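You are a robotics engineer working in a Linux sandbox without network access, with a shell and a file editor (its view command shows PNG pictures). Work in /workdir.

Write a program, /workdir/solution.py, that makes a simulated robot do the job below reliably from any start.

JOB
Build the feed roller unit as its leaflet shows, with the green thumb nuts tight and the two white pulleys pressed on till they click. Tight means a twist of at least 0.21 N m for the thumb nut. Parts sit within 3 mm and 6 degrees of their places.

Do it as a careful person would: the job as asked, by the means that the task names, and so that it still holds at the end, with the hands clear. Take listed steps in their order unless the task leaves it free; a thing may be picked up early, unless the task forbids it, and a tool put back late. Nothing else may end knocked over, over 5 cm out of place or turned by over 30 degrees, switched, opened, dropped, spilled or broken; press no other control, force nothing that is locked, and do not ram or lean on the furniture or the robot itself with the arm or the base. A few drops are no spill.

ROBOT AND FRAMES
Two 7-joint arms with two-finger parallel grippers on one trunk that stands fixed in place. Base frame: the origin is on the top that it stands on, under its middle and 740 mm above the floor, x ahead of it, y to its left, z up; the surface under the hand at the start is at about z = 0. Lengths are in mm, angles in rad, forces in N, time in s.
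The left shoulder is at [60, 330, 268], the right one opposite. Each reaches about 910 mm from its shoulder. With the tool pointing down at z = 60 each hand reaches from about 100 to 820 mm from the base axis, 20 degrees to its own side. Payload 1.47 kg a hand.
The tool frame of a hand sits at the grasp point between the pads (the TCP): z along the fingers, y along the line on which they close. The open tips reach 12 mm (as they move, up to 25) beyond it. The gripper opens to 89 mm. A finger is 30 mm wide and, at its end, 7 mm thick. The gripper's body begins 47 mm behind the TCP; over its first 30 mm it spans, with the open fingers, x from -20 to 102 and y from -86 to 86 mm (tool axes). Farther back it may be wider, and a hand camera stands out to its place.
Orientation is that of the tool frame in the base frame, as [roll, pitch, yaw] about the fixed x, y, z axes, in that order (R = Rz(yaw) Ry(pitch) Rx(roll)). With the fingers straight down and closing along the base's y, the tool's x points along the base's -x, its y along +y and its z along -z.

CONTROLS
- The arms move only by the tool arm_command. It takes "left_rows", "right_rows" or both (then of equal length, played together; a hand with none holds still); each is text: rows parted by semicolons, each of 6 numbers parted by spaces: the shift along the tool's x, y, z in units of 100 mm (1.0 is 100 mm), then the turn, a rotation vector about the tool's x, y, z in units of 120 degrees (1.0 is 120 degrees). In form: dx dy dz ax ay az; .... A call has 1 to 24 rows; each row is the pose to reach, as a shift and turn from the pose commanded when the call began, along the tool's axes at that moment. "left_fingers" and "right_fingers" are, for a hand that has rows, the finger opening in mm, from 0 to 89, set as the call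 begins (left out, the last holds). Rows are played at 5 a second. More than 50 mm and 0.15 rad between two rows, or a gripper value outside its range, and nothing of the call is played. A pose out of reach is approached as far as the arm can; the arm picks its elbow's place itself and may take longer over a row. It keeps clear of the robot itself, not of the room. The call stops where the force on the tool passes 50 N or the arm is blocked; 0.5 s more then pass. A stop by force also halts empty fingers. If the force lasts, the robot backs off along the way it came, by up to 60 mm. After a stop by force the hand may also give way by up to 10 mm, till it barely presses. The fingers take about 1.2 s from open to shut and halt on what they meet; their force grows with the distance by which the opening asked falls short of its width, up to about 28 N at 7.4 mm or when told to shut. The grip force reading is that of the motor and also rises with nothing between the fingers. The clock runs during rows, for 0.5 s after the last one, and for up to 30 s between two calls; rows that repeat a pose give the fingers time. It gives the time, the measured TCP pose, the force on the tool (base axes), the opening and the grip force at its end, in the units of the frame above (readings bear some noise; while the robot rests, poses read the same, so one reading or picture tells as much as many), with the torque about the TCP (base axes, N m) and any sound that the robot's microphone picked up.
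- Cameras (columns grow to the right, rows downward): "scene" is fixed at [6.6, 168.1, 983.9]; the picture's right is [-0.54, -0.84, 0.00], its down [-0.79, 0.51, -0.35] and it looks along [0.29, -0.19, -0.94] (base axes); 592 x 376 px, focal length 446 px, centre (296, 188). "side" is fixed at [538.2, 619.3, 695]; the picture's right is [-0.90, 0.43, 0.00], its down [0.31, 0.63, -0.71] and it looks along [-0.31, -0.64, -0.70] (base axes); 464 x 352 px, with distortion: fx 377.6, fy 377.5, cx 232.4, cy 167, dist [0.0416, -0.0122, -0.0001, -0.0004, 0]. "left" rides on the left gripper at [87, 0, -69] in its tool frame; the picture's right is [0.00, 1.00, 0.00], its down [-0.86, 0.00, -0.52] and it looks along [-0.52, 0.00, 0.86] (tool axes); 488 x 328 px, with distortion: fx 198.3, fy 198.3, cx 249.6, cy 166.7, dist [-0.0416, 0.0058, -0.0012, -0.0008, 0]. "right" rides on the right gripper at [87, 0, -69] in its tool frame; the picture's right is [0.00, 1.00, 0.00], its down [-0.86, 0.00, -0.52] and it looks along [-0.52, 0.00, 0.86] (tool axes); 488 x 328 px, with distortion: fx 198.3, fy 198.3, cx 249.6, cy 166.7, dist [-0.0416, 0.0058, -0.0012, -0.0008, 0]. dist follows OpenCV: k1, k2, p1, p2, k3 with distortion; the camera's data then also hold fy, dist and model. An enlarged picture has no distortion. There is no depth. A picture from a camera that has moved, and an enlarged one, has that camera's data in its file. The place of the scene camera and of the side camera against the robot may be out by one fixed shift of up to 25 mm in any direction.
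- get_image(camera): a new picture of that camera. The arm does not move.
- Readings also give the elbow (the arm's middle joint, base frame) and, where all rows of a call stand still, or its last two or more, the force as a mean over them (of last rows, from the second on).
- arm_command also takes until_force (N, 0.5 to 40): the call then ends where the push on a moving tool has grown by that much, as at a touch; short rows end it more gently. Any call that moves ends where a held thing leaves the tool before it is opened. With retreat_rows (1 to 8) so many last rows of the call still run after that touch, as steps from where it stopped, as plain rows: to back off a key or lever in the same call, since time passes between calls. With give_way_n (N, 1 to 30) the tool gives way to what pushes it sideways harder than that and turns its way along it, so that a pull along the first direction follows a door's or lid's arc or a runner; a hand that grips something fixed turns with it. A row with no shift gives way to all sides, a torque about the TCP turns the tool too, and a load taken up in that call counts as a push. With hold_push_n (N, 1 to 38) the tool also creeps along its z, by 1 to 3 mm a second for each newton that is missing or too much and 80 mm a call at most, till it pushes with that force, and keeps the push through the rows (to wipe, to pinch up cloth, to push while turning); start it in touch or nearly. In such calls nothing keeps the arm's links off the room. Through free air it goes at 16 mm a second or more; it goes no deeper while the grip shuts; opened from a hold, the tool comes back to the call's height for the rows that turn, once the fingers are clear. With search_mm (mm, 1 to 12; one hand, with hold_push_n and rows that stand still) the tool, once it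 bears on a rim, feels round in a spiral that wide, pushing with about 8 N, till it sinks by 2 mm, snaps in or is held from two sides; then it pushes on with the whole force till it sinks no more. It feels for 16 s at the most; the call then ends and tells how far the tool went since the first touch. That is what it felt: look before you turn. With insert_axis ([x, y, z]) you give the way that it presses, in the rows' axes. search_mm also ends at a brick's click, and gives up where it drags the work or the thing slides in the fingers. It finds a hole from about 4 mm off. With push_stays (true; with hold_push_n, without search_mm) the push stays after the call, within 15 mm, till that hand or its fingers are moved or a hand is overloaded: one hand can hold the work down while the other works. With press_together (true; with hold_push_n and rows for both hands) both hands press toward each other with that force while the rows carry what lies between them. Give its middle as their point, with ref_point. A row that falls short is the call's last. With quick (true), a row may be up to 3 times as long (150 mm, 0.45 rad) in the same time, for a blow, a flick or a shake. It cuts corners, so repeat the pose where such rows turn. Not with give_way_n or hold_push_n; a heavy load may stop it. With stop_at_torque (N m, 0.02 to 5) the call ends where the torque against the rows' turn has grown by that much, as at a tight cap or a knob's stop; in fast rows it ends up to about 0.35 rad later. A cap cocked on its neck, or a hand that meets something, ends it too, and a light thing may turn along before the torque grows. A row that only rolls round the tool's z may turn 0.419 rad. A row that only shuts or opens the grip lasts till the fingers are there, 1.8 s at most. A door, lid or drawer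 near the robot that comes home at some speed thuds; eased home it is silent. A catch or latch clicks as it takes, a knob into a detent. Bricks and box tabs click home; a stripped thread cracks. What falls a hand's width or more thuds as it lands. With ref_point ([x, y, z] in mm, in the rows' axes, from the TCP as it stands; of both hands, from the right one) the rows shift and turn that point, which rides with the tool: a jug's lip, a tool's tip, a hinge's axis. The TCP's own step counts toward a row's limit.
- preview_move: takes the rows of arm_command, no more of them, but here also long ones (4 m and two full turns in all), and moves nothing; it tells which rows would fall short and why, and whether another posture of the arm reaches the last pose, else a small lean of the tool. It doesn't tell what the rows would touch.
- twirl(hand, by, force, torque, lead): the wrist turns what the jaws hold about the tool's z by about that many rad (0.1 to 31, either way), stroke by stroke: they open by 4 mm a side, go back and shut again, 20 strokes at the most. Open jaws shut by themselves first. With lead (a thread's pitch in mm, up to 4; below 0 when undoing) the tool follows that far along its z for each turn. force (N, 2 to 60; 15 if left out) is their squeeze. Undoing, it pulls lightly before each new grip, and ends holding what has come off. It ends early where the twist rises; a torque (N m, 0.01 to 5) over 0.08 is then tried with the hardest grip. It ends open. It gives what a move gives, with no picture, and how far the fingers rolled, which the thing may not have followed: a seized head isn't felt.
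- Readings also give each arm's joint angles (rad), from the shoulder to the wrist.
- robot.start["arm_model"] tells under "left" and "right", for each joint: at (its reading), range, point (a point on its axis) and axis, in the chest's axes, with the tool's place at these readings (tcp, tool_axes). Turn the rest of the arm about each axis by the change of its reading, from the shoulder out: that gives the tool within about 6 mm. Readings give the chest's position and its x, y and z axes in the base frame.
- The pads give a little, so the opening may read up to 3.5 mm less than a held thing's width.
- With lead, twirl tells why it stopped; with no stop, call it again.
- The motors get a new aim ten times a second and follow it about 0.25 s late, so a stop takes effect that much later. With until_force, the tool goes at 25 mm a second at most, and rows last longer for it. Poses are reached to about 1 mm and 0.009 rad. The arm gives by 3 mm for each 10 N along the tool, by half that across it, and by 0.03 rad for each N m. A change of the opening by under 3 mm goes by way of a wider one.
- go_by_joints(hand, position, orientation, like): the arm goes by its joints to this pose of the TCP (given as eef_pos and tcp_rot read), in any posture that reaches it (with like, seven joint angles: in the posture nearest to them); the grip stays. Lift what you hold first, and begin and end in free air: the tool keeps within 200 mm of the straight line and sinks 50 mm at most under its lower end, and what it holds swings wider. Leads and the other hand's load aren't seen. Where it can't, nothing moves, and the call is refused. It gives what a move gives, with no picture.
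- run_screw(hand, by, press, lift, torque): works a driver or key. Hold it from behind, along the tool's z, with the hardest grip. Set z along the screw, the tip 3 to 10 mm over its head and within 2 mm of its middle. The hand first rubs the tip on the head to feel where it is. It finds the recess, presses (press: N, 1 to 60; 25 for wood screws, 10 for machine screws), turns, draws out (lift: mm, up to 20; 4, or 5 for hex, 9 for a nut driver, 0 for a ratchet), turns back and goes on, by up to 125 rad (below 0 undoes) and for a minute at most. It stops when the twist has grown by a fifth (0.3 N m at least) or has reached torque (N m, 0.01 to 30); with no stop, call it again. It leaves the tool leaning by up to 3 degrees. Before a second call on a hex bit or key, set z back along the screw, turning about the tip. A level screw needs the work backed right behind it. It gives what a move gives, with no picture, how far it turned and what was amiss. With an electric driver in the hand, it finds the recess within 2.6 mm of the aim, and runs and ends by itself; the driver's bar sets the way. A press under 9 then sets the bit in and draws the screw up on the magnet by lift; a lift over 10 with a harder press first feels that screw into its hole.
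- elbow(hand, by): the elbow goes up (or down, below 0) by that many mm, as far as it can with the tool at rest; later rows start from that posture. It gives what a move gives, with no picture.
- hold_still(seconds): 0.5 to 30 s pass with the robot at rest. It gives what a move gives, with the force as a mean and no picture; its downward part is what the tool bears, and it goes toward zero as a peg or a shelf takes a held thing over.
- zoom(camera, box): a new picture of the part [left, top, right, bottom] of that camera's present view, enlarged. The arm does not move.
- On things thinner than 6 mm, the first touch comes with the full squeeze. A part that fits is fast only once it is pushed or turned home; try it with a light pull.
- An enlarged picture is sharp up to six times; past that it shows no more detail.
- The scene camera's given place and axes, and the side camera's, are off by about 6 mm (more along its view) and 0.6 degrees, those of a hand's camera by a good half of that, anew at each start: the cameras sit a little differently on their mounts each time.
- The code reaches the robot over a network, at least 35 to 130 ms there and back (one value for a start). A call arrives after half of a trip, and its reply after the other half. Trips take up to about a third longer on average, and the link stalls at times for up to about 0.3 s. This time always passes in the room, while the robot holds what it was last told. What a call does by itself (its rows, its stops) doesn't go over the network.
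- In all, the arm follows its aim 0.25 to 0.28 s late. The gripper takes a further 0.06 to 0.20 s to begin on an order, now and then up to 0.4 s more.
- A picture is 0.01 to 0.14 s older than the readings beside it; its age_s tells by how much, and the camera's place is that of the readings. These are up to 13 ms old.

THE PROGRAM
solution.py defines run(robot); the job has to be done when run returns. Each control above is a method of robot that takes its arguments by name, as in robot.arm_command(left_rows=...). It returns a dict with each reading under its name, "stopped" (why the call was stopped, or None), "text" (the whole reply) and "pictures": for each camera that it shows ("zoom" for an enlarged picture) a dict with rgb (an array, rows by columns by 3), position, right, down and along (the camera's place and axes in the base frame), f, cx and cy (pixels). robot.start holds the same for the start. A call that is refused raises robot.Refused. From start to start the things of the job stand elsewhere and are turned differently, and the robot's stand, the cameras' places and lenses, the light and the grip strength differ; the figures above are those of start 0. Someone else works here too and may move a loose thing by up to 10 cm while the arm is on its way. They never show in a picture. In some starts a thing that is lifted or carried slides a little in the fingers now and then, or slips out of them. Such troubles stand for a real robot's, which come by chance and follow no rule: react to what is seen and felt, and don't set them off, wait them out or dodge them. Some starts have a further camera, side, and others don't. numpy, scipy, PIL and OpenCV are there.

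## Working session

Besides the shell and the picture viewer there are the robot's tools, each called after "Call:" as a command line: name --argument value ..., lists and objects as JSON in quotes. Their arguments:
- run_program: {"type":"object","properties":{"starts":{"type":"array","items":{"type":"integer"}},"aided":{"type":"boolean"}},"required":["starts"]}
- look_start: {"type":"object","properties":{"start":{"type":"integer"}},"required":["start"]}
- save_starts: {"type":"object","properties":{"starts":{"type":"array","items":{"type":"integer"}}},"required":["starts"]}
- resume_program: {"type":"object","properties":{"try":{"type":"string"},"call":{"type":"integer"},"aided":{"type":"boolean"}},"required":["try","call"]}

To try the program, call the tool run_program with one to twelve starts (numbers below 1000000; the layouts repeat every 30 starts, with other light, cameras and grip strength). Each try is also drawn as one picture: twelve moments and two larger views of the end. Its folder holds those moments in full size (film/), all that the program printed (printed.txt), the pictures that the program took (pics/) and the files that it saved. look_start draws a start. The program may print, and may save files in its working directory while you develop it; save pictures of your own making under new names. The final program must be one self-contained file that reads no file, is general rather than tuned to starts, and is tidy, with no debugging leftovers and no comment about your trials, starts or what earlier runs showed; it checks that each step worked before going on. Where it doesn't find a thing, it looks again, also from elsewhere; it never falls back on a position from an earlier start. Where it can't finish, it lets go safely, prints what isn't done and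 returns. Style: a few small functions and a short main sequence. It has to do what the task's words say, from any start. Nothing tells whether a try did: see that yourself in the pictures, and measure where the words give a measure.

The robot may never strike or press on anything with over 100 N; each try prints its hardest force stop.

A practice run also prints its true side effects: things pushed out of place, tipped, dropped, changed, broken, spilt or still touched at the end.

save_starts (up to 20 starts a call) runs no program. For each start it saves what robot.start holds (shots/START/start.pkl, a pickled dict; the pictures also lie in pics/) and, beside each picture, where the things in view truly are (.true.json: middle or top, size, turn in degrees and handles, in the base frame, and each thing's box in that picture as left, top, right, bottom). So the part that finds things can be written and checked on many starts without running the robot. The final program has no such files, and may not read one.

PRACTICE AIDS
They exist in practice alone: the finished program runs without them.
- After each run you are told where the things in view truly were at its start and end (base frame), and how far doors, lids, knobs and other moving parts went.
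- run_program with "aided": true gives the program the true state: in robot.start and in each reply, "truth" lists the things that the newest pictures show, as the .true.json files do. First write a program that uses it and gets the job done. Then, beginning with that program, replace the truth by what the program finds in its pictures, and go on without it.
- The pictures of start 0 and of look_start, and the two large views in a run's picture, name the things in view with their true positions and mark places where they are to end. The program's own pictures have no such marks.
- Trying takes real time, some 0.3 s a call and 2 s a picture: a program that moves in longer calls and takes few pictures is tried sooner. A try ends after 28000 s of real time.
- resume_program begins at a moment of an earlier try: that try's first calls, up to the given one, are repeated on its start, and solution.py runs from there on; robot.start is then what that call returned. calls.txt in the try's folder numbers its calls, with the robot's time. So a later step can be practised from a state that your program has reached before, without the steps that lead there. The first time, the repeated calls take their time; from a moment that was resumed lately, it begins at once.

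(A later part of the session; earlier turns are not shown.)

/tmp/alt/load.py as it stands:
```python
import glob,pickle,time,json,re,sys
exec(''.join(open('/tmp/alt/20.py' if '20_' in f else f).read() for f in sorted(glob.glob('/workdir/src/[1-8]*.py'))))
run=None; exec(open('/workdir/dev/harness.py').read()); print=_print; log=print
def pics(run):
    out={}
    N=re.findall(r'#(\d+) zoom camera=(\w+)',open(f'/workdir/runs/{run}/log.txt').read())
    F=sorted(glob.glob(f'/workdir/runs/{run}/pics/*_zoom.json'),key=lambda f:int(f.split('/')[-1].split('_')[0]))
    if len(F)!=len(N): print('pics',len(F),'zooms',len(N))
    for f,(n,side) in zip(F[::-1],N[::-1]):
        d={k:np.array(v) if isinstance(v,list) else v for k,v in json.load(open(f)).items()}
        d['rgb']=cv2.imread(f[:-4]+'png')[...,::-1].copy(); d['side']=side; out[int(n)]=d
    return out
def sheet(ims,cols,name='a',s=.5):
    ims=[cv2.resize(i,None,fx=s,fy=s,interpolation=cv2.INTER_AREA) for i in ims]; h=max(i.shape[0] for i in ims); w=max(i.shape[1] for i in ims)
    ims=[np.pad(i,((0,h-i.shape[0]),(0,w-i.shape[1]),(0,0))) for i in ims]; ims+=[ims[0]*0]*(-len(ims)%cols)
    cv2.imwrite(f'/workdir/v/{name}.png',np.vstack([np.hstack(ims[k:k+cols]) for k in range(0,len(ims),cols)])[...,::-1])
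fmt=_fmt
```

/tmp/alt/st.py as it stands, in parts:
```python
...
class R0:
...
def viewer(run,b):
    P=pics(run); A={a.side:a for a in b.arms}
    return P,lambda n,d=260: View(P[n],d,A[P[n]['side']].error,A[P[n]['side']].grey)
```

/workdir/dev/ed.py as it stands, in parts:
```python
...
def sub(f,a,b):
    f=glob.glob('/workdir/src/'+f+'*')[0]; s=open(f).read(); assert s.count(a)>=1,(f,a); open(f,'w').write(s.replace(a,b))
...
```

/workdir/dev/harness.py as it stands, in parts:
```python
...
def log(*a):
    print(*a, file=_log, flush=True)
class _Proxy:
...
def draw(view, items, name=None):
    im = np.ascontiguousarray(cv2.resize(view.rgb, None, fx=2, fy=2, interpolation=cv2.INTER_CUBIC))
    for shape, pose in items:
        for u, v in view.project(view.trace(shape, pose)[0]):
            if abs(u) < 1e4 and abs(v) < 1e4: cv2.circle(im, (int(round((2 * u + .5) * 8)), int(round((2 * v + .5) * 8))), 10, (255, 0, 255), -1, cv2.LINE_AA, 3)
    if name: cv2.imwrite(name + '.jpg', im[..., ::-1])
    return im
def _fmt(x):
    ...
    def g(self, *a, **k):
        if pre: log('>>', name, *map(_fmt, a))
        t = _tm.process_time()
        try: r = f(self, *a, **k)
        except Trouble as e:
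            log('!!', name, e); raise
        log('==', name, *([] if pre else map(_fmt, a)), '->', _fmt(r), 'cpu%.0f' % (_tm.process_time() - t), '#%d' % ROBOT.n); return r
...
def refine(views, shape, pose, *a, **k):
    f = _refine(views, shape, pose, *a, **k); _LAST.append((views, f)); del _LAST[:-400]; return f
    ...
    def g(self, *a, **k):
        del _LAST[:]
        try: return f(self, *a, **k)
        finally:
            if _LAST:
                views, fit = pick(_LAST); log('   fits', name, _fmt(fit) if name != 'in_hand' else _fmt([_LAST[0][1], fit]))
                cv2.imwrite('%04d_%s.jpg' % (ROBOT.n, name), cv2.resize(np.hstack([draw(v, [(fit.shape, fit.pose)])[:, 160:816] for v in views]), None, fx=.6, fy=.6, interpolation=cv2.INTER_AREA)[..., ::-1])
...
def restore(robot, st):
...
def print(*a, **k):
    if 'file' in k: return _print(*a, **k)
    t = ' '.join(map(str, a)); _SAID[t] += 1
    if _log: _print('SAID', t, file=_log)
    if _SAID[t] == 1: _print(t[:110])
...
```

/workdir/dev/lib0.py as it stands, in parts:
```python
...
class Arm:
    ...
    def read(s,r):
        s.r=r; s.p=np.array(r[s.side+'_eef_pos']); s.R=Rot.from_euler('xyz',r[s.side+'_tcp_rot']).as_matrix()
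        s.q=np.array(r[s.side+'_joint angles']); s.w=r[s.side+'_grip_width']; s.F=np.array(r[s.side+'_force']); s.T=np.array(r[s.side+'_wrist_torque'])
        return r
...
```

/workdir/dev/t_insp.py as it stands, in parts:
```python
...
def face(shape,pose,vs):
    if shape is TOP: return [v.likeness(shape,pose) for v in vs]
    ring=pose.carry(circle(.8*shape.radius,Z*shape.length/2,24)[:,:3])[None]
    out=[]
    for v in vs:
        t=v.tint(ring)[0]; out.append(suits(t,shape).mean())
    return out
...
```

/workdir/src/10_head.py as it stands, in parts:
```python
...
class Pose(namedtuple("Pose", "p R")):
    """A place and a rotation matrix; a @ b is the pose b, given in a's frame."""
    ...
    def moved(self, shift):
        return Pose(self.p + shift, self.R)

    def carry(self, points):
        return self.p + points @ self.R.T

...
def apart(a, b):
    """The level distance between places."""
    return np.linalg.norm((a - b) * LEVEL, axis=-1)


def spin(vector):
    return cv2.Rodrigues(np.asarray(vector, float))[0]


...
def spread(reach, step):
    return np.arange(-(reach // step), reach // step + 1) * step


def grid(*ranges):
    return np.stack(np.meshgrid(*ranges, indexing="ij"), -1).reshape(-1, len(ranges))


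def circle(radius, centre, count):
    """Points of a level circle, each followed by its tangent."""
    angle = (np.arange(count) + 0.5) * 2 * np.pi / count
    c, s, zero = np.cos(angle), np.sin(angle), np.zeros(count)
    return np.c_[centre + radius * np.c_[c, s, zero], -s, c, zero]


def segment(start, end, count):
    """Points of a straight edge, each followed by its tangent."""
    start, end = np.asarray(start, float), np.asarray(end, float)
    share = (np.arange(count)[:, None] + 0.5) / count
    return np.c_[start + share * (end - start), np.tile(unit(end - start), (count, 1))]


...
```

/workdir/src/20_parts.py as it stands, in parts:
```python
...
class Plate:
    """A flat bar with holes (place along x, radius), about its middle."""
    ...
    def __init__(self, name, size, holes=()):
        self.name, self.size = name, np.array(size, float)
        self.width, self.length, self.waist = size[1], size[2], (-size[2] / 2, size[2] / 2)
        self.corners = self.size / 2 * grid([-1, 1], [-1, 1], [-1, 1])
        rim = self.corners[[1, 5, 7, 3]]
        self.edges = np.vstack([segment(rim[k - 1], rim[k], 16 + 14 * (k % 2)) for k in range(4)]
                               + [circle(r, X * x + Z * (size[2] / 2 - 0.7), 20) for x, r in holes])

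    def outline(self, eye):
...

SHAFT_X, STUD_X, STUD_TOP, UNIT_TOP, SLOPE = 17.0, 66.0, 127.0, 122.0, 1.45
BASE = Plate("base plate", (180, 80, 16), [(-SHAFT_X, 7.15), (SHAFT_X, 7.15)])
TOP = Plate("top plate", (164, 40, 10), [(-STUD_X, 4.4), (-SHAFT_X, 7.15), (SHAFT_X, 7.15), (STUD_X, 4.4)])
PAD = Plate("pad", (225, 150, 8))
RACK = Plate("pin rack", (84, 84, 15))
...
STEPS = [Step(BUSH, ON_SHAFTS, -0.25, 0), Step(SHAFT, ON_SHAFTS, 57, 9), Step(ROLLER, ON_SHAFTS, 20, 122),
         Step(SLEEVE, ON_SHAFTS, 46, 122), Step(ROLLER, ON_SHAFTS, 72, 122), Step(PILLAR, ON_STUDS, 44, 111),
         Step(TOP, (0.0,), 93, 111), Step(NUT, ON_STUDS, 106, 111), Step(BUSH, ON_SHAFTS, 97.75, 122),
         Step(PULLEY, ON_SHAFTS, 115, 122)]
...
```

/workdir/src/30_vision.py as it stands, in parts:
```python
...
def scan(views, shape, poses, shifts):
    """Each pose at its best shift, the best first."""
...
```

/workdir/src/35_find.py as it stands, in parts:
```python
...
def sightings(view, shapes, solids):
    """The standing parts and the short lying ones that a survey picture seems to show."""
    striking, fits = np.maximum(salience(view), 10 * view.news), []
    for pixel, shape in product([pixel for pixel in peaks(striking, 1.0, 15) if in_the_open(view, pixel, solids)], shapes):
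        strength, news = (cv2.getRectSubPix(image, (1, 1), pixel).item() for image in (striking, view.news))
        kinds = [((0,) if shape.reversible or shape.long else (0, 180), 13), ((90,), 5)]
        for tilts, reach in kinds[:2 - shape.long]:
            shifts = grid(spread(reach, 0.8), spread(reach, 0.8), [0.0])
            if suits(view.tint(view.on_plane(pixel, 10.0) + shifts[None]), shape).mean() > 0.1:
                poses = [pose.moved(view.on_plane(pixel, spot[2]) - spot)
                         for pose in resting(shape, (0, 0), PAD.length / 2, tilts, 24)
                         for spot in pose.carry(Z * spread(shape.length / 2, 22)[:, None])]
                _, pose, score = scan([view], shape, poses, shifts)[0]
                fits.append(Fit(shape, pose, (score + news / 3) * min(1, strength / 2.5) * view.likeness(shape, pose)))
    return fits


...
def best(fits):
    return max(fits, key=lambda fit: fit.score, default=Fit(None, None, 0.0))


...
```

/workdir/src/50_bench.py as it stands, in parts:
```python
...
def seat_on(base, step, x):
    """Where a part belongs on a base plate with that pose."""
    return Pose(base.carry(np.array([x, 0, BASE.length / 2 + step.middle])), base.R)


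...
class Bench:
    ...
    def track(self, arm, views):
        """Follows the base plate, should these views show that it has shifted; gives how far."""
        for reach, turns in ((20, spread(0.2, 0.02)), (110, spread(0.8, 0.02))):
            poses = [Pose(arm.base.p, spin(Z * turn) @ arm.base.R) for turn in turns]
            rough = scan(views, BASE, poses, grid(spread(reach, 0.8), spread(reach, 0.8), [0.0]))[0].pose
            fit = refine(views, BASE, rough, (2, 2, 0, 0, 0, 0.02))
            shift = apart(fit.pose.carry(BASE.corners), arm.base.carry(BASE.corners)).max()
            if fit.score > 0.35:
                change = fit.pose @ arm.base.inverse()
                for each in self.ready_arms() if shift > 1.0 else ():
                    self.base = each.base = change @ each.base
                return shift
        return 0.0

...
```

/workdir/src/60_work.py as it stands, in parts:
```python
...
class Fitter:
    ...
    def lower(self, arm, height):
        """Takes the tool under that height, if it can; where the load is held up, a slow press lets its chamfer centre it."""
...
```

```bash
cd /workdir; cat dev/t_track.py dev/st.py dev/load.py dev/harness.py dev/sum.sh; cat xb.sh rb.sh; ls runs | tail -5
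```

```text
from st import *
def tr(views, shape, pose):
    poses = [Pose(pose.p, spin(Z * turn) @ pose.R) for turn in spread(0.2, 0.02)]
    rough = scan(views, shape, poses, grid(spread(20, 0.8), spread(20, 0.8), [0.0]))[0].pose
    return refine(views, shape, rough, (2, 2, 0, 0, 0, 0.02))
for r in sys.argv[1:]:
    L=open(f'/workdir/runs/{r}/log.txt').read().split('\n'); P=None; z=[]; n=0; out=[]
    for l in L:
        m=re.match(r'  #(\d+) (\w+)',l)
        if m:
            n=int(m[1])
            if m[2]=='zoom': z.append(n)
        if l.startswith('>> fit'): st=pickle.load(open(f'/workdir/runs/{r}/state{n:04d}.pkl','rb')); seen=0
        if l.startswith('   base') and st['ndone']>=12 and not seen:
            seen=1; b=restore(R0(),st)
            if P is None: P,V=viewer(r,b)
            views=[V(k) for k in (z[-3],z[-1])]; arm={a.side:a for a in b.arms}[P[z[-1]]['side']]
            top=seat_on(arm.base,STEPS[6],0)
            f=tr(views,BASE,arm.base); g=tr(views,TOP,top); c=g.pose@top.inverse()@arm.base
            out.append('%.2f %.2f d%.1f'%(f.score,g.score,apart(c.carry(BASE.corners),f.pose.carry(BASE.corners)).max()))
    print(r[9:],' | '.join(out))
from load import *
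class R0:
    def __init__(s): s.start=pickle.load(open('/workdir/shots/0/start.pkl','rb'))
def state(f):
    if not f.endswith('.pkl'): f=sorted(glob.glob('/workdir/runs/'+f+'/state*.pkl'))[-1]
    return restore(R0(),pickle.load(open(f,'rb')))
def plan(b,name='a',extra=()):
    y0=b.base.p[1]; S=1.2
    xs,ys=np.meshgrid(np.arange(520,-60,-1/S),np.arange(y0+400,y0-400,-1/S),indexing='ij')
    P=np.dstack([xs,ys,0*xs]); H=np.zeros(xs.shape)
    for k in b.blocks():
        be,ov=k.offsets(P); H=np.where(be<=0,np.maximum(H,-ov),H)
    im=cv2.applyColorMap((np.sqrt(H.clip(0,160)/160)*255).astype(np.uint8),cv2.COLORMAP_VIRIDIS)
    for f in b.loose: cv2.putText(im,f.shape.name.split()[-1][:3],(int((y0+400-f.pose.p[1])*S)+10,int((520-f.pose.p[0])*S)),0,.4,(255,255,255))
    cv2.imwrite(f'/workdir/v/{name}.png',im); return im
def full(run,f=None):
    st=pickle.load(open(f or sorted(glob.glob(f'/workdir/runs/{run}/state*'))[-1],'rb')); st['tiles']=pickle.load(open(f'/workdir/runs/{run}/tiles.pkl','rb')); return restore(R0(),st)
def viewer(run,b):
    P=pics(run); A={a.side:a for a in b.arms}
    return P,lambda n,d=260: View(P[n],d,A[P[n]['side']].error,A[P[n]['side']].grey)
import glob,pickle,time,json,re,sys
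exec(''.join(open(f).read() for f in sorted(glob.glob('/workdir/src/[1-8]*.py'))))
run=None; exec(open('/workdir/dev/harness.py').read()); print=_print; log=print
def pics(run):
    out={}
    N=re.findall(r'#(\d+) zoom camera=(\w+)',open(f'/workdir/runs/{run}/log.txt').read())
    F=sorted(glob.glob(f'/workdir/runs/{run}/pics/*_zoom.json'),key=lambda f:int(f.split('/')[-1].split('_')[0]))
    if len(F)!=len(N): print('pics',len(F),'zooms',len(N))
    for f,(n,side) in zip(F[::-1],N[::-1]):
        d={k:np.array(v) if isinstance(v,list) else v for k,v in json.load(open(f)).items()}
        d['rgb']=cv2.imread(f[:-4]+'png')[...,::-1].copy(); d['side']=side; out[int(n)]=d
    return out
def sheet(ims,cols,name='a',s=.5):
    ims=[cv2.resize(i,None,fx=s,fy=s,interpolation=cv2.INTER_AREA) for i in ims]; h=max(i.shape[0] for i in ims); w=max(i.shape[1] for i in ims)
    ims=[np.pad(i,((0,h-i.shape[0]),(0,w-i.shape[1]),(0,0))) for i in ims]; ims+=[ims[0]*0]*(-len(ims)%cols)
    cv2.imwrite(f'/workdir/v/{name}.png',np.vstack([np.hstack(ims[k:k+cols]) for k in range(0,len(ims),cols)])[...,::-1])
fmt=_fmt

# ======================= development harness (not part of the final program)
import pickle as _pk, time as _tm, traceback as _tb
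np.set_printoptions(precision=2, suppress=True, linewidth=220)
_log = None; CAP = 4000
def log(*a):
    print(*a, file=_log, flush=True)
class _Proxy:
    def __init__(s, robot):
        s._r = robot; s.start = robot.start; s.Refused = robot.Refused; s.n = 0; s.t0 = _tm.time(); s.clock = robot.start['clock']
    def __getattr__(s, name):
        f = getattr(s._r, name)
        def call(**k):
            s.n += 1
            if _tm.time() - s.t0 > CAP: raise RuntimeError('time cap')
            a = {q: (v if not q.endswith('_rows') else '%d:%s' % (v.count(';') + 1, np.array(v.split(';')[-1].split(), float) * [100, 100, 100, 120, 120, 120])) for q, v in k.items() if q != 'like'}
            a = {q: (np.array(v) if isinstance(v, list) else round(v, 2) if isinstance(v, float) else v) for q, v in a.items()}
            head = '  #%d %s %s' % (s.n, name, ' '.join('%s=%s' % kv for kv in a.items()))
            try: r = f(**k)
            except s._r.Refused as e:
                log(head, 'REFUSED', str(e)[:200]); raise
            side = k.get('hand') or ('left' if 'left_rows' in k else 'right')
            if side + '_eef_pos' in r and name != 'preview_move':
                s.clock = r.get('clock', s.clock)
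                extra = {q: v for q, v in r.items() if q not in s.start and q not in ('truth','stops so far') and 'joints allow' not in q and 'mean force' not in q}
                log(head, '->', 't%.0f' % s.clock, 'p', r[side + '_eef_pos'], 'F', r[side + '_force'], 'T', r[side + '_wrist_torque'], 'w', r[side + '_grip_width'], r[side + '_finger_force'], (r['stopped'] or '').replace('the force on the tool','F').replace(' (left hand)','').replace(' (right hand)','')[:110], extra or '')
            elif name == 'preview_move': log(head, '->', r['text'][:200].replace('\n', ' '))
            else: log(head)
            return r
        return call
def draw(view, items, name=None):
    im = np.ascontiguousarray(cv2.resize(view.rgb, None, fx=2, fy=2, interpolation=cv2.INTER_CUBIC))
    for shape, pose in items:
        for u, v in view.project(view.trace(shape, pose)[0]):
            if abs(u) < 1e4 and abs(v) < 1e4: cv2.circle(im, (int(round((2 * u + .5) * 8)), int(round((2 * v + .5) * 8))), 10, (255, 0, 255), -1, cv2.LINE_AA, 3)
    if name: cv2.imwrite(name + '.jpg', im[..., ::-1])
    return im
def _fmt(x):
    if isinstance(x, Fit): return 'None' if x.shape is None else '%s %s t%.0f/%.0f s%.2f' % (x.shape.name.split()[-1], x.pose.p.round(1), tilt_of(x.pose.axis) / DEG, bearing(x.pose.axis) / DEG, x.score)
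    if isinstance(x, Grip): return 'grip %.1f %s pitch %d tool %s tilt %.0f yaw %.0f held %s' % (x.cost, x.arm.side, x.pitch, x.tool.p.round(1), tilt_of(-x.tool.axis) / DEG, bearing(x.tool.R[:, 0]) / DEG, x.held.p.round(1))
    if isinstance(x, Pose): return '%s ax%s' % (x.p.round(1), (x.axis / DEG).round(1))
    if isinstance(x, Step): return x.shape.name
    if isinstance(x, (Round, Plate)): return x.name
    if isinstance(x, Arm): return x.side
    if isinstance(x, (float, np.floating)): return '%.2f' % x
    if isinstance(x, list): return '[%s]' % ' | '.join(_fmt(y) for y in x[:30] if not isinstance(y, View))
    return str(x)[:60]
def _wrap(cls, name, pre=False):
    f = getattr(cls, name)
    def g(self, *a, **k):
        if pre: log('>>', name, *map(_fmt, a))
        t = _tm.process_time()
        try: r = f(self, *a, **k)
        except Trouble as e:
            log('!!', name, e); raise
        log('==', name, *([] if pre else map(_fmt, a)), '->', _fmt(r), 'cpu%.0f' % (_tm.process_time() - t), '#%d' % ROBOT.n); return r
    setattr(cls, name, g)
_refine = refine; _LAST = []
def refine(views, shape, pose, *a, **k):
    f = _refine(views, shape, pose, *a, **k); _LAST.append((views, f)); del _LAST[:-400]; return f
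def _snap(cls, name, pick):
    f = getattr(cls, name)
    def g(self, *a, **k):
        del _LAST[:]
        try: return f(self, *a, **k)
        finally:
            if _LAST:
                views, fit = pick(_LAST); log('   fits', name, _fmt(fit) if name != 'in_hand' else _fmt([_LAST[0][1], fit]))
                cv2.imwrite('%04d_%s.jpg' % (ROBOT.n, name), cv2.resize(np.hstack([draw(v, [(fit.shape, fit.pose)])[:, 160:816] for v in views]), None, fx=.6, fy=.6, interpolation=cv2.INTER_AREA)[..., ::-1])
    setattr(cls, name, g)
def _state(b):
    return dict(fixtures=[tuple(x) for x in b.fixtures], base=tuple(b.base), active=b.active and b.active.side, ndone=len(b.done), loose=[(f.shape.name, tuple(f.pose), f.score) for f in b.loose],
                arms=[(a.error, a.grey, a.base and tuple(a.base), tuple(a.mount), {k: a.lens[k] for k in ('f', 'cx', 'cy', 'dist')}) for a in b.arms], aims=[tuple(a.aim) for a in b.arms])
def restore(robot, st):
    robot.start = dict(robot.start); robot.start['pictures'] = {k: dict(a[4], position=[0, 0, 0], right=X, down=Y, along=Z) for k, a in zip(('left', 'right'), st['arms'])}
    b = Bench(robot); shapes = {s.name: s for s in KIT}
    for k, (arm, a) in enumerate(zip(b.arms, st['arms'])):
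        arm.error, arm.grey, arm.base, arm.mount = a[0], a[1], a[2] and Pose(*a[2]), Pose(*a[3])
        if 'aims' in st and np.linalg.norm(st['aims'][k][0] - arm.pose.p) < 7: arm.aim = Pose(*st['aims'][k])
    b.fixtures = [Block(*x) for x in st['fixtures']]; b.base = Pose(*st['base']); b.active = {a.side: a for a in b.arms}.get(st['active'])
    b.loose = [Fit(shapes[n], Pose(*p), s) for n, p, s in st['loose']]; b.done = ORDER[:st['ndone'] if 'ndone' in st else len(st['fitted'])]
    b.tiles = [View(dict(rgb=cv2.imdecode(np.frombuffer(j, np.uint8), 1), f=f, cx=c[0] + .5, cy=c[1] + .5, position=e, right=A[:, 0], down=A[:, 1], along=A[:, 2]), 500, np.zeros(6), g) for j, f, c, e, A, g in st.get('tiles', ())]
    if 'fitted' in st: b.fixtures = [x for x in b.fixtures if x.top != STUD_TOP and tuple(x.half)[:2] != (90, 40)]
    return b
BENCH = []
def _hooks():
    bi = Bench.__init__
    Bench.__init__ = lambda self, r: (bi(self, r), BENCH.append(self))[0]
    for n in ('clasp', 'in_hand'): _snap(Fitter, n, lambda L: max(L, key=lambda x: x[1].score))
    _snap(Bench, 'inspect', lambda L: max([x for x in L if x[0] is L[-1][0]], key=lambda x: x[1].score))
    _snap(Bench, 'examine', lambda L: max([x for x in L if x[0] is L[-1][0]], key=lambda x: x[1].score))
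    for n in ('examine', 'hints_in'): _wrap(Bench, n)
    for n in ('search', 'calibrate'): _wrap(Bench, n, True)
    for n in ('direct_grip', 'enter'): _wrap(Fitter, n)
    for n in ('clasp', 'restage', 'fit', 'put_back', 'redo'): _wrap(Fitter, n, True)
    f = Fitter.fit
    def g(self, *a):
        if not self.bench.done: _pk.dump([(cv2.imencode('.jpg', v.rgb, [1, 92])[1].tobytes(), v.f, v.centre, v.eye, v.axes, v.grey) for v in self.bench.tiles], open('tiles.pkl', 'wb'))
        _pk.dump(_state(self.bench), open('state%04d.pkl' % ROBOT.n, 'wb')); return f(self, *a)
    Fitter.fit = g
    tr = Bench.track
    def tk(self, arm, views):
        n = len(_LAST); r = tr(self, arm, views); log('   base', _fmt(_LAST[-1][1]), 'shift %.1f' % r); return r
    Bench.track = tk
    ins = Bench.inspect
    def ik(self, arm, step, x, enough):
        r = ins(self, arm, step, x, enough)
        if r: log('HEIGHT', step.shape.name, r.pose.p - seat_on(arm.base, step, x).p)
        return r
    Bench.inspect = ik
    h = Fitter.in_hand
    def k(self, arm):
        old = arm.load.held; h(self, arm); new = arm.load.held
        log('   held', old.p, '->', new.p - old.p, turn_between(old.R, new.R) / DEG)
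    Fitter.in_hand = k
_print = print; _SAID = Counter()
def print(*a, **k):
    if 'file' in k: return _print(*a, **k)
    t = ' '.join(map(str, a)); _SAID[t] += 1
    if _log: _print('SAID', t, file=_log)
    if _SAID[t] == 1: _print(t[:110])
_run = run
def run(robot):
    global _log, ROBOT
    _log = open('log.txt', 'w'); ROBOT = _Proxy(robot); t = _tm.time(); _hooks()
    try:
        if '_STATE' in globals():
            import base64; ROBOT.n = _CALL; experiment(ROBOT, restore(ROBOT, _pk.loads(base64.b64decode(_STATE))))
        else: _run(ROBOT)
    except Exception:
        log(_tb.format_exc()); print(_tb.format_exc().strip().split('\n')[-1][:200])
    print('done', len(BENCH[-1].done) if BENCH else 0, 'calls', ROBOT.n, 'clock', ROBOT.clock, 'real %.0f' % (_tm.time() - t), 'cpu %.0f' % _tm.process_time())
#!/bin/bash
# dev/sum.sh run_dir [all]: compact account of a try
pat='^(>> (restage|put_back|redo)|== enter.*False|SAID|Traceback|[A-Za-z_.<>]*(Error|Stuck|Trouble))'
[ -n "$2" ] && pat='^(>> (clasp|restage|put_back|redo)|== (enter|examine)|SAID|   (held|base|fits inspect)|HEIGHT|Traceback|[A-Za-z_.<>]*(Error|Stuck|Trouble))'
awk '/^  #/{n=$1} /^>> fit/{f=1} f||/SAID/{print $0, n}' $1/log.txt | grep -E "$pat" | sed 's/ ax\[[^]]*\]//g; s/  */ /g; s/ cpu[0-9]* #[0-9]*//; s/\[ /[/g; s/ \]/]/g' | cut -c1-170
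#!/bin/bash
# experiment build: xb.sh dev/x1.py
cd /workdir; { for f in src/[1-8]* "$@" dev/harness.py; do cat $f; echo; done; } > solution.py; python3 -m py_compile solution.py
#!/bin/bash
# resume build: rb.sh runs/017_start2 CALL [experiment.py]   (default experiment: carry on with the job)
cd /workdir; python3 - "$1" "$2" <<'P'
import sys, base64, pickle, os
d, n = sys.argv[1], int(sys.argv[2])
st = pickle.load(open('%s/state%04d.pkl' % (d, n), 'rb'))
if os.path.exists(d + '/tiles.pkl'): st['tiles'] = pickle.load(open(d + '/tiles.pkl', 'rb'))
open('dev/_state.py', 'w').write('_STATE = %r\n_CALL = %d\n' % (base64.b64encode(pickle.dumps(st)).decode(), n))
P
./xb.sh dev/_state.py ${3:-dev/x_on.py}
030_start58
030_start59
030_start71
030_start77
030_start82
```

```bash
cd /workdir; dev/sum.sh runs/030_start59 all | grep -nE "base|HEIGHT|SAID|enter|redo" | tail -50; cd dev; python3 t_track.py 030_start59
```

```text
33:== enter right [261.4 93.1 61.1] 113.00 -> True #355
34: base plate [260.9 110. 7.6] t0/0 s0.63 shift 0.1 #365
36:HEIGHT feed roller [-0.35 -0.25 -1.16] #365
39:== enter right [261.5 126.1 89.1] 91.00 -> True #380
40: base plate [261. 110.2 7.6] t0/0 s0.62 shift 0.3 #391
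42:HEIGHT short sleeve [0.25 0.65 -1.24] #391
45:== enter right [261.3 93.9 92.5] 91.00 -> True #406
46: base plate [261. 110.2 7.6] t0/0 s0.58 shift 0.3 #417
48:HEIGHT short sleeve [-0.06 0.02 0.59] #417
51:== enter right [261.1 126.9 111.1] 61.00 -> True #432
52: base plate [260.8 110.1 7.6] t0/0 s0.54 shift 0.3 #442
54:HEIGHT feed roller [0.1 0.78 -0.53] #442
61:== enter left [260.9 93.3 113.3] 61.00 -> True #479
62: base plate [261.2 111.8 6.5] t0/0 s0.55 shift 0.4 #489
64:HEIGHT feed roller [-0.31 -0.5 -0.16] #489
67:== enter left [261.1 177. 106.] 111.00 -> True #504
68: base plate [261.1 111.3 6.5] t0/0 s0.59 shift 0.2 #515
70:HEIGHT long pillar [-0.18 0.31 -0.56] #515
73:== enter left [261.3 44.1 106.4] 111.00 -> True #530
74: base plate [261.2 111.5 6.5] t0/0 s0.54 shift 0.2 #541
76:HEIGHT long pillar [-0.17 0.01 -0.56] #541
79:== enter left [261.1 106.6 136.3] 23.00 -> True #560
80: base plate [261.2 111.4 6.5] t0/0 s0.32 shift 0.0 #571
82:HEIGHT top plate [0.1 -0.7 0.91] #571
85:== enter left [261.5 175.9 145.4] 13.00 -> True #586
86: base plate [260.7 112.4 6.5] t0/0 s0.34 shift 0.0 #599
88:HEIGHT thumb nut [-0.87 0.98 0.64] #599
91:== enter left [261.1 45.9 144.2] 13.00 -> True #614
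92: base plate [263.3 112.5 6.5] t0/0 s0.37 shift 2.6 #627
93: base plate [263.3 112.5 6.5] t0/0 s0.32 shift 0.0 #633
94: base plate [263.4 112.4 6.5] t0/0 s0.30 shift 0.0 #639
96:HEIGHT thumb nut [-2.2 -0.99 -0.88] #639
99:== enter right [263.8 128.9 141.2] 33.50 -> True #689
100: base plate [259.5 110.9 7.6] t0/0 s0.39 shift 4.1 #718
101: base plate [259.2 110.7 7.6] t0/0 s0.42 shift 0.5 #724
102: base plate [259.3 110.7 7.6] t0/0 s0.42 shift 0.5 #730
104:SAID the bronze bush is not on the unit #730
109:== enter left [259.6 127.2 139.2] 33.50 -> True #770
110: base plate [259.6 112.1 6.5] t0/0 s0.38 shift 0.8 #781
112:HEIGHT bronze bush [-0.45 -0.32 -0.42] #781
123:== enter right [259.5 95. 140.2] 33.50 -> True #854
124: base plate [259.4 110.7 7.6] t0/0 s0.40 shift 0.3 #865
126:HEIGHT bronze bush [-0.11 -0.52 0.77] #865
129:== enter right [259.7 126.2 155.3] 14.00 -> True #880
130: base plate [259.5 110.5 7.6] t0/0 s0.46 shift 0.6 #890
132:HEIGHT pulley [-0.49 -0.49 -0.16] #890
135:== enter left [259.6 93.7 153.8] 14.00 -> True #923
136: base plate [257.5 112.3 6.5] t0/0 s0.43 shift 2.2 #933
138:HEIGHT pulley [1.9 -0.43 1.24] #933
139:SAID done 19 calls 935 clock 2149.9 real 2514 cpu 363 #935
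59 0.34 0.42 d1.4 | 0.34 0.55 d0.5 | 0.37 0.43 d0.8 | 0.39 0.40 d0.8 | 0.38 0.35 d1.0 | 0.40 0.43 d0.7 | 0.46 0.36 d0.7 | 0.43 0.27 d0.7
```

```bash
cd /workdir/dev; grep -nE "^  #6(1[4-9]|2[0-7]) " ../runs/030_start59/log.txt | cut -c1-250; ls ../runs/030_start59/state*; cat > t_tr2.py <<'E'
from st import *
r='030_start59'
b=restore(R0(),pickle.load(open(f'/workdir/runs/{r}/state0599.pkl','rb'))); P,V=viewer(r,b)
z=[k for k in sorted(P) if 614<k<=627]; print(z)
views=[V(k) for k in (z[-3],z[-1])]; arm=b.arms[0]; print(arm.base.p)
ims=[]
for dx in np.arange(-4,4.1,0.5):
    p=arm.base.moved(X*dx); t=seat_on(p,STEPS[6],0)
    f=refine(views,BASE,p,(.01,2,0,0,0,0.02)); g=refine(views,TOP,t,(.01,2,0,0,0,0.02))
    print(dx,fmt(f),fmt(g),[round(refine([v],BASE,p,(.01,2,0,0,0,0.02)).score,2) for v in views],[round(refine([v],TOP,t,(.01,2,0,0,0,0.02)).score,2) for v in views])
for dx in (2.1,-1.9):
    p=arm.base.moved(X*dx+Y)
    ims+=[draw(v,[(BASE,p),(TOP,seat_on(p,STEPS[6],0))]) for v in views]
sheet(ims,2,'a',.9)
E
python3 t_tr2.py
```

```text
879:  #614 arm_command until_force=5 give_way_n=1.5 left_rows=5:[ 0.04 -0.   13.41  0.    0.    0.  ] -> t1334 p [261.6, 45.5, 153.5] F [0.0, -1.5, -2.2] T [-0.04, 0.01, -0.01] w 30.0 24.7 stopped in row 5: F changed by as much as was asked; the comm
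881:  #615 twirl hand=left by=31 force=15 torque=0.28 lead=1.25 -> t1400 p [260.0, 45.1, 149.6] F [-0.3, -0.9, 0.0] T [-0.02, 0.03, 0.04] w 45.1 0.1  {'fingers rolled': 18.675, 'strokes': 7}
882:  #616 arm_command left_rows=1:[-0.02 -0.03  2.41  0.    0.    0.  ] -> t1400 p [259.9, 45.2, 147.4] F [0.2, 0.0, 0.4] T [0.01, 0.0, 0.0] w 45.1 0.0  
883:  #617 twirl hand=left by=31 force=15 torque=0.28 lead=1.25 -> t1464 p [259.9, 45.4, 144.7] F [-0.8, -0.4, -0.1] T [0.01, 0.02, -0.03] w 45.1 0.0  {'fingers rolled': 15.708, 'strokes': 6}
884:  #618 twirl hand=left by=31 force=15 torque=0.28 lead=1.25 -> t1500 p [259.4, 44.2, 144.5] F [-0.6, 0.4, -1.0] T [-0.02, 0.0, 0.0] w 45.4 0.1 the twist at the wrist rose to the torque asked for {'fingers rolled': 3.595, 'strokes': 4}
885:  #619 arm_command left_rows=1:[0. 0. 0. 0. 0. 0.] left_fingers=54.4 -> t1502 p [259.4, 44.2, 144.5] F [0.4, 0.1, 0.0] T [-0.04, -0.03, 0.02] w 54.6 0.0  
886:  #620 arm_command left_rows=4:[ -0.15  -0.26 -30.     0.     0.     0.  ] -> t1503 p [259.7, 44.6, 174.2] F [1.2, -0.1, -0.8] T [0.03, 0.0, -0.01] w 54.6 0.0  
887:  #621 arm_command left_rows=2:[ -0.2   -0.34 -39.85   0.     0.     0.  ] -> t1504 p [260.2, 45.3, 213.8] F [0.2, 0.9, 0.6] T [-0.04, 0.0, -0.01] w 54.6 0.2  
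888:  #622 go_by_joints hand=left position=[250.17  44.47 301.28] orientation=[3.14 0.21 3.14] -> t1507 p [250.3, 44.3, 301.5] F [-0.3, 0.3, -0.1] T [-0.04, -0.04, 0.02] w 54.6 0.0  
889:  #623 zoom camera=left box=[198  69 301 139]
890:  #624 zoom camera=left box=[198  12 379 134]
891:  #625 go_by_joints hand=left position=[271.88  46.42 301.28] orientation=[3.14 0.21 0.  ] -> t1512 p [271.8, 46.0, 301.3] F [0.5, 0.5, 0.1] T [-0.01, 0.0, 0.0] w 54.6 0.0  
892:  #626 zoom camera=left box=[197  70 300 139]
893:  #627 zoom camera=left box=[119  14 300 135]
../runs/030_start59/state0212.pkl
../runs/030_start59/state0238.pkl
../runs/030_start59/state0262.pkl
../runs/030_start59/state0287.pkl
../runs/030_start59/state0312.pkl
../runs/030_start59/state0338.pkl
../runs/030_start59/state0365.pkl
../runs/030_start59/state0391.pkl
../runs/030_start59/state0417.pkl
../runs/030_start59/state0442.pkl
../runs/030_start59/state0464.pkl
../runs/030_start59/state0489.pkl
../runs/030_start59/state0515.pkl
../runs/030_start59/state0541.pkl
../runs/030_start59/state0571.pkl
../runs/030_start59/state0599.pkl
../runs/030_start59/state0639.pkl
../runs/030_start59/state0755.pkl
../runs/030_start59/state0781.pkl
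../runs/030_start59/state0811.pkl
../runs/030_start59/state0839.pkl
../runs/030_start59/state0865.pkl
../runs/030_start59/state0890.pkl
[623, 624, 626, 627]
[261.06 111.45   6.48]
-4.0 plate [257.1 112.4   6.5] t0/0 s0.34 plate [257.1 111.7 107.5] t0/0 s0.28 [np.float64(0.36), np.float64(0.34)] [np.float64(0.28), np.float64(0.29)]
-3.5 plate [257.6 112.4   6.5] t0/0 s0.37 plate [257.6 111.7 107.5] t0/0 s0.31 [np.float64(0.49), np.float64(0.3)] [np.float64(0.32), np.float64(0.32)]
-3.0 plate [258.1 112.4   6.5] t0/0 s0.34 plate [258.1 111.7 107.5] t0/0 s0.30 [np.float64(0.32), np.float64(0.33)] [np.float64(0.32), np.float64(0.29)]
-2.5 plate [258.6 112.4   6.5] t0/0 s0.33 plate [258.6 111.4 107.5] t0/0 s0.28 [np.float64(0.32), np.float64(0.36)] [np.float64(0.31), np.float64(0.31)]
-2.0 plate [259.1 112.4   6.5] t0/0 s0.37 plate [259.1 111.8 107.5] t0/0 s0.36 [np.float64(0.36), np.float64(0.47)] [np.float64(0.39), np.float64(0.5)]
-1.5 plate [259.6 112.4   6.5] t0/0 s0.37 plate [259.6 111.7 107.5] t0/0 s0.43 [np.float64(0.36), np.float64(0.44)] [np.float64(0.47), np.float64(0.46)]
-1.0 plate [260.1 112.5   6.5] t0/0 s0.38 plate [260.1 111.8 107.5] t0/0 s0.36 [np.float64(0.5), np.float64(0.34)] [np.float64(0.45), np.float64(0.34)]
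-0.5 plate [260.6 112.4   6.5] t0/0 s0.35 plate [260.6 111.8 107.5] t0/0 s0.30 [np.float64(0.39), np.float64(0.35)] [np.float64(0.33), np.float64(0.3)]
0.0 plate [261.1 112.4   6.5] t0/0 s0.33 plate [261.1 111.7 107.5] t0/0 s0.30 [np.float64(0.34), np.float64(0.35)] [np.float64(0.34), np.float64(0.27)]
0.5 plate [261.6 112.5   6.5] t0/0 s0.36 plate [261.6 111.8 107.5] t0/0 s0.31 [np.float64(0.31), np.float64(0.48)] [np.float64(0.37), np.float64(0.31)]
1.0 plate [262.1 112.4   6.5] t0/0 s0.30 plate [262.1 111.8 107.5] t0/0 s0.28 [np.float64(0.29), np.float64(0.4)] [np.float64(0.3), np.float64(0.3)]
1.5 plate [262.6 112.5   6.5] t0/0 s0.30 plate [262.6 111.8 107.5] t0/0 s0.31 [np.float64(0.28), np.float64(0.33)] [np.float64(0.29), np.float64(0.4)]
2.0 plate [263.1 112.4   6.5] t0/0 s0.34 plate [263.1 111.8 107.5] t0/0 s0.29 [np.float64(0.32), np.float64(0.38)] [np.float64(0.29), np.float64(0.33)]
2.5 plate [263.6 112.5   6.5] t0/0 s0.35 plate [263.6 111.7 107.5] t0/0 s0.28 [np.float64(0.31), np.float64(0.43)] [np.float64(0.25), np.float64(0.27)]
3.0 plate [264.1 112.5   6.5] t0/0 s0.28 plate [264.1 111.7 107.5] t0/0 s0.26 [np.float64(0.3), np.float64(0.35)] [np.float64(0.25), np.float64(0.31)]
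3.5 plate [264.6 112.4   6.5] t0/0 s0.30 plate [264.6 111.6 107.5] t0/0 s0.23 [np.float64(0.32), np.float64(0.32)] [np.float64(0.23), np.float64(0.3)]
4.0 plate [265.1 112.4   6.5] t0/0 s0.32 plate [265.1 111.7 107.5] t0/0 s0.25 [np.float64(0.35), np.float64(0.33)] [np.float64(0.23), np.float64(0.29)]
```

View /workdir/v/a.png

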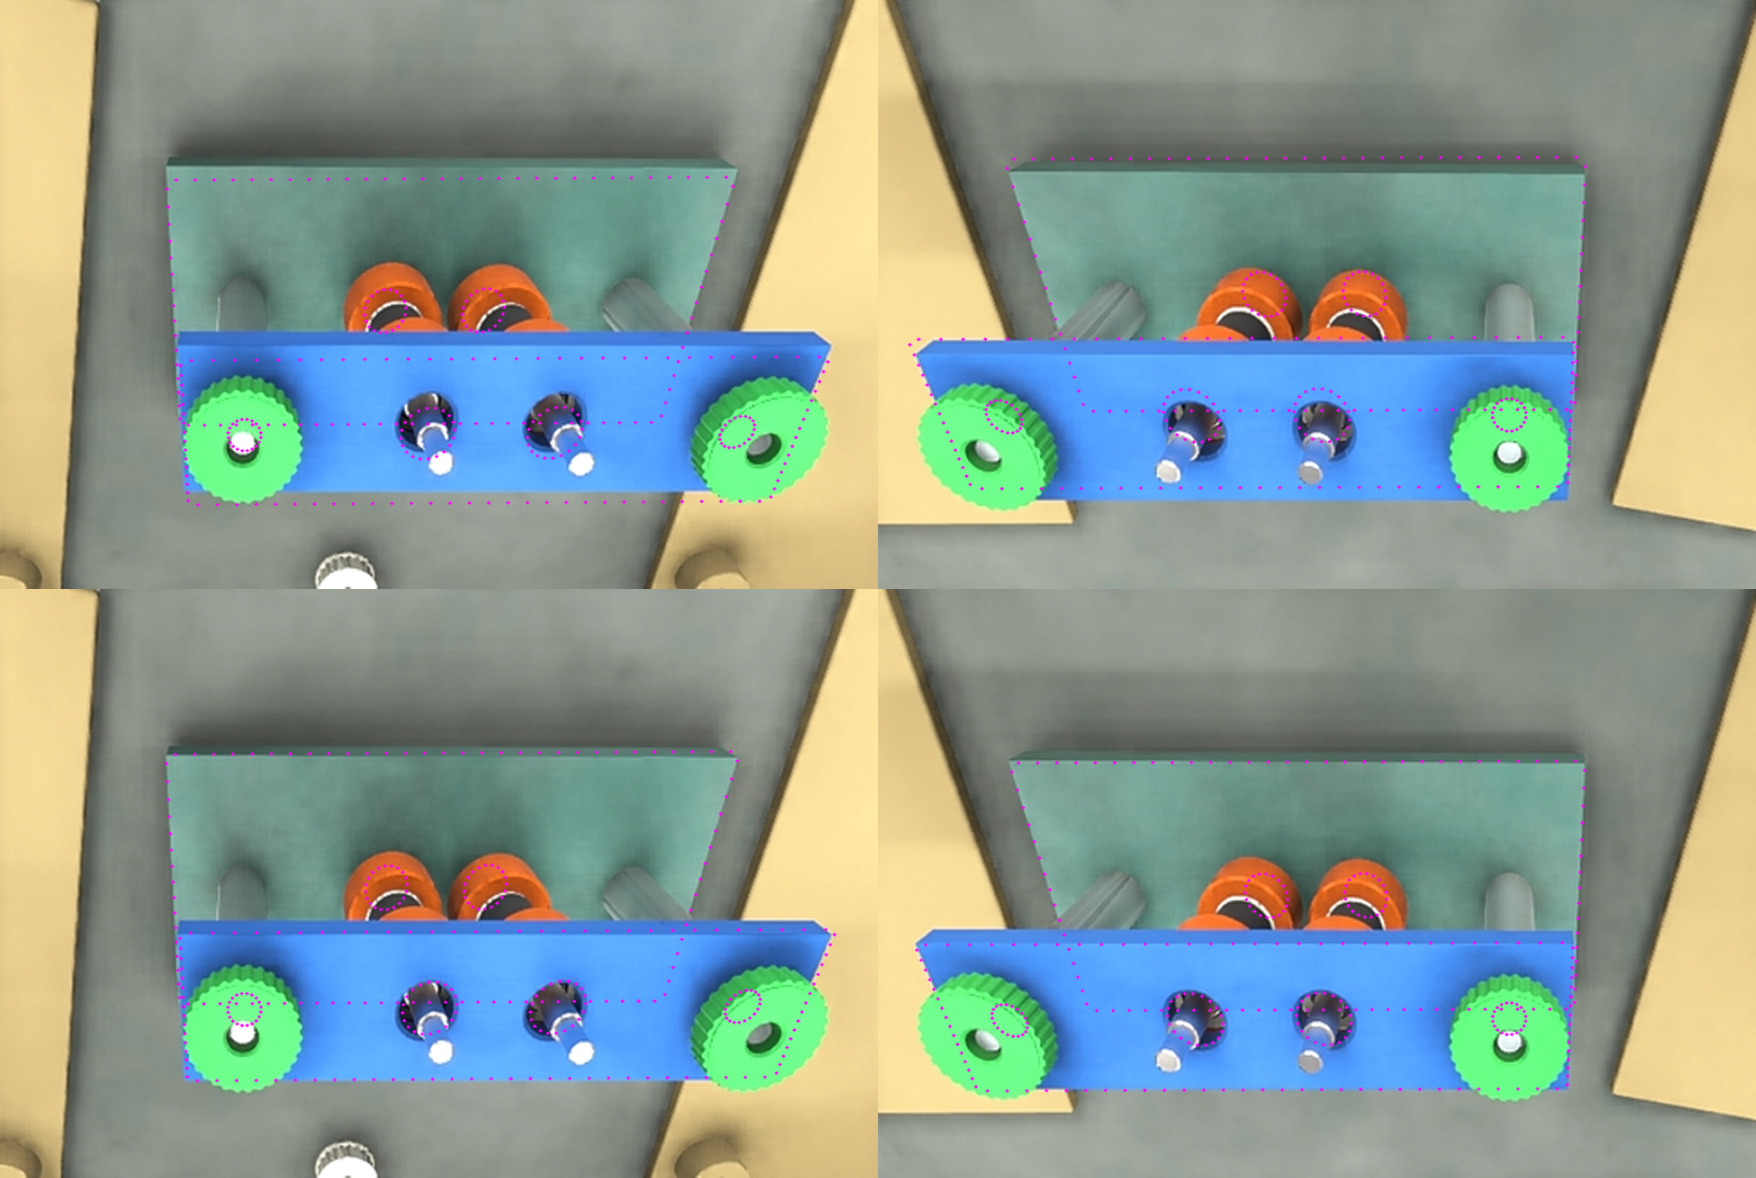

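```bash
cd /workdir/dev; cat ed.py; python3 - <<'E'
import sys; sys.path.insert(0,'/workdir/dev')
from ed import *
sub('20','''        rim = self.corners[[1, 5, 7, 3]]
        self.edges = np.vstack([segment(rim[k - 1], rim[k], 16 + 14 * (k % 2)) for k in range(4)]
                               + [circle(r, X * x + Z * (size[2] / 2 - 0.7), 20) for x, r in holes])
''','''        face = self.corners[[1, 5, 7, 3]]
        self.rim = np.vstack([segment(face[k - 1], face[k], 16 + 14 * (k % 2)) for k in range(4)])
        self.edges = np.vstack([self.rim] + [circle(r, X * x + Z * (size[2] / 2 - 0.7), 20) for x, r in holes])
''')
sub('20','''

SHAFT_X, STUD_X,''','''

class Frame(namedtuple("Frame", "lower upper lift")):
    """Two plates, one lifted over the other, about the lower one's middle."""

    def outline(self, eye):
        below, above = self.lower.rim, self.upper.rim + np.r_[Z * self.lift, 0 * Z]
        passing = below[:, :3] + (eye - below[:, :3]) * self.lift / (eye[2] - below[0, 2])
        edges = np.vstack([below[(np.abs(passing) > self.upper.size / 2 + 3)[:, :2].any(1)], above])
        return edges[:, :3], edges[:, 3:]


SHAFT_X, STUD_X,''')
sub('20','''PAD = Plate(''','''FRAME = Frame(BASE, TOP, 101.0)
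PAD = Plate(''')
E
cat > t_track.py <<'E'
from st import *
def tr(views, shape, pose):
    poses = [Pose(pose.p, spin(Z * turn) @ pose.R) for turn in spread(0.2, 0.02)]
    rough = scan(views, shape, poses, grid(spread(20, 0.8), spread(20, 0.8), [0.0]))[0].pose
    return refine(views, shape, rough, (2, 2, 0, 0, 0, 0.02))
for r in sys.argv[1:]:
    L=open(f'/workdir/runs/{r}/log.txt').read().split('\n'); P=None; z=[]; n=0; out=[]
    for l in L:
        m=re.match(r'  #(\d+) (\w+)',l)
        if m:
            n=int(m[1])
            if m[2]=='zoom': z.append(n)
        if l.startswith('>> fit'): st=pickle.load(open(f'/workdir/runs/{r}/state{n:04d}.pkl','rb')); seen=0
        if l.startswith('   base') and st['ndone']>=11 and not seen:
            seen=1; b=restore(R0(),st)
            if P is None: P,V=viewer(r,b)
            views=[V(k) for k in (z[-3],z[-1])]; arm={a.side:a for a in b.arms}[P[z[-1]]['side']]
            f=tr(views,BASE,arm.base); g=tr(views,FRAME,arm.base)
            out.append('%.2f %.2f d%.1f %.1f'%(f.score,g.score,apart(g.pose.carry(BASE.corners),f.pose.carry(BASE.corners)).max(),g.pose.p[0]))
    print(r[9:],' | '.join(out))
E
python3 t_track.py 030_start{59,71,43,77,48,49} > /tmp/a1 & python3 t_track.py 030_start{50,82,53,57,58} > /tmp/a2; wait; cat /tmp/a1 /tmp/a2
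```

```text
import re,glob
def sub(f,a,b):
    f=glob.glob('/workdir/src/'+f+'*')[0]; s=open(f).read(); assert s.count(a)>=1,(f,a); open(f,'w').write(s.replace(a,b))
def cut(f,a,b,new):
    f=glob.glob('/workdir/src/'+f+'*')[0]; s=open(f).read(); i=s.index(a); j=s.index(b,i) if b else len(s); open(f,'w').write(s[:i]+new+s[j:])
59 0.54 0.37 d0.1 261.3 | 0.34 0.48 d0.1 261.0 | 0.34 0.63 d0.5 260.5 | 0.37 0.48 d0.2 259.5 | 0.39 0.50 d0.5 259.3 | 0.38 0.45 d0.3 259.5 | 0.40 0.51 d0.2 259.5 | 0.46 0.51 d0.2 259.4 | 0.43 0.45 d0.3 258.9
71 0.58 0.43 d0.1 260.6 | 0.43 0.76 d0.5 260.7 | 0.49 0.75 d0.2 260.4 | 0.49 0.71 d0.1 262.6 | 0.47 0.70 d0.2 262.4 | 0.48 0.68 d0.2 260.7 | 0.47 0.64 d0.1 260.5 | 0.49 0.68 d0.1 260.6
43 0.57 0.38 d0.0 260.4 | 0.45 0.68 d0.3 260.8 | 0.41 0.60 d0.2 260.9 | 0.46 0.62 d0.0 259.7 | 0.46 0.56 d0.2 259.7 | 0.43 0.55 d0.2 259.7 | 0.47 0.55 d0.1 259.9 | 0.46 0.55 d0.1 259.6
77 0.62 0.41 d0.0 262.0 | 0.41 0.70 d0.3 261.5 | 0.44 0.67 d0.3 261.7 | 0.53 0.73 d0.1 261.0 | 0.50 0.71 d0.2 260.8 | 0.43 0.65 d0.1 260.8 | 0.41 0.61 d0.3 260.8 | 0.48 0.64 d0.1 260.9
48 0.59 0.40 d0.1 260.8 | 0.45 0.76 d0.5 260.8 | 0.44 0.57 d0.3 263.0 | 0.49 0.68 d0.2 260.6 | 0.43 0.61 d0.4 260.6 | 0.48 0.58 d0.3 260.8 | 0.46 0.56 d0.3 260.9 | 0.43 0.53 d0.3 260.7
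49 0.59 0.42 d0.0 261.2 | 0.44 0.85 d0.1 261.1 | 0.41 0.58 d0.8 261.1 | 0.41 0.64 d0.2 261.0 | 0.42 0.63 d0.3 261.1 | 0.46 0.69 d0.2 261.0 | 0.43 0.64 d0.2 261.1 | 0.45 0.60 d0.2 261.2
50 0.58 0.47 d0.1 260.5 | 0.44 0.73 d0.3 260.3 | 0.46 0.70 d0.2 260.0 | 0.50 0.64 d0.1 260.1 | 0.50 0.65 d0.1 260.1 | 0.47 0.64 d0.2 260.0 | 0.48 0.63 d0.1 260.2 | 0.41 0.50 d0.3 260.1
82 0.53 0.34 d0.2 260.2 | 0.43 0.71 d0.4 262.8 | 0.47 0.79 d0.3 262.8 | 0.43 0.60 d0.3 262.5 | 0.44 0.63 d0.2 262.7 | 0.46 0.59 d0.5 260.5 | 0.44 0.61 d0.4 260.4 | 0.42 0.49 d0.8 262.7
53 0.56 0.39 d0.1 262.5 | 0.48 0.83 d0.3 262.4 | 0.39 0.64 d0.4 262.7 | 0.45 0.56 d0.5 261.7 | 0.49 0.66 d0.1 261.6 | 0.43 0.61 d0.2 261.6 | 0.38 0.54 d0.5 262.0 | 0.43 0.52 d0.2 261.6
57 0.52 0.38 d0.2 262.5 | 0.49 0.87 d0.3 262.9 | 0.44 0.74 d0.2 262.8 | 0.49 0.73 d0.3 260.7 | 0.43 0.64 d0.2 262.6 | 0.47 0.67 d0.3 262.7 | 0.45 0.62 d0.3 262.9 | 0.45 0.57 d0.2 260.5
58 0.60 0.43 d0.0 262.3 | 0.45 0.79 d0.3 262.4 | 0.49 0.68 d0.3 260.3 | 0.52 0.74 d0.1 262.4 | 0.47 0.63 d0.2 262.2 | 0.44 0.61 d0.5 260.7 | 0.47 0.61 d0.2 260.7 | 0.43 0.58 d0.2 260.5
```

```bash
cd /workdir/dev; python3 - <<'E'
import sys; sys.path.insert(0,'/workdir/dev')
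from ed import *
sub('50','''            rough = scan(views, BASE, poses, grid(spread(reach, 0.8), spread(reach, 0.8), [0.0]))[0].pose
            fit = refine(views, BASE, rough, (2, 2, 0, 0, 0, 0.02))
''','''            shifts = grid(spread(reach, 0.8), spread(reach, 0.8), [0.0])
            fit = best(refine(views, shape, scan(views, shape, poses, shifts)[0].pose, (2, 2, 0, 0, 0, 0.02))
                       for shape in (BASE, FRAME))
''')
s=open('/workdir/dev/harness.py').read()
s=s.replace("log('   base', _fmt(_LAST[-1][1]), 'shift %.1f' % r)","log('   base', _fmt(best(x[1] for x in _LAST[-2:])), 'shift %.1f' % r)").replace("(x.shape.name.split()[-1],","(getattr(x.shape, 'name', 'frame').split()[-1],")
open('/workdir/dev/harness.py','w').write(s)
E
cat > probes.py <<'E'
import re,sys,glob
for d in sys.argv[1:]:
    L=open(d+'/log.txt').read().split('\n'); n=0; h=0; out=[]
    for l in L:
        m=re.match(r'  #(\d+) ',l)
        if m: n=int(m[1])
        if l.startswith('>> fit'): name=l.split()[-2]
        if l.startswith('   held'): h=n
        if l.startswith('== enter') and n-h>5: out.append('%s %d(#%d)'%(name,n-h,h))
    print(d[-8:],' '.join(out))
E
python3 probes.py ../runs/030_*
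```

```text
_start43 shaft 51(#296)
_start48 bush 12(#247)
_start49 
_start50 
_start53 
_start56 
_start57 nut 60(#698) nut 35(#770)
_start58 
_start59 bush 36(#653) pulley 19(#904)
_start71 
_start77 
_start82 shaft 32(#274) shaft 11(#328)
```

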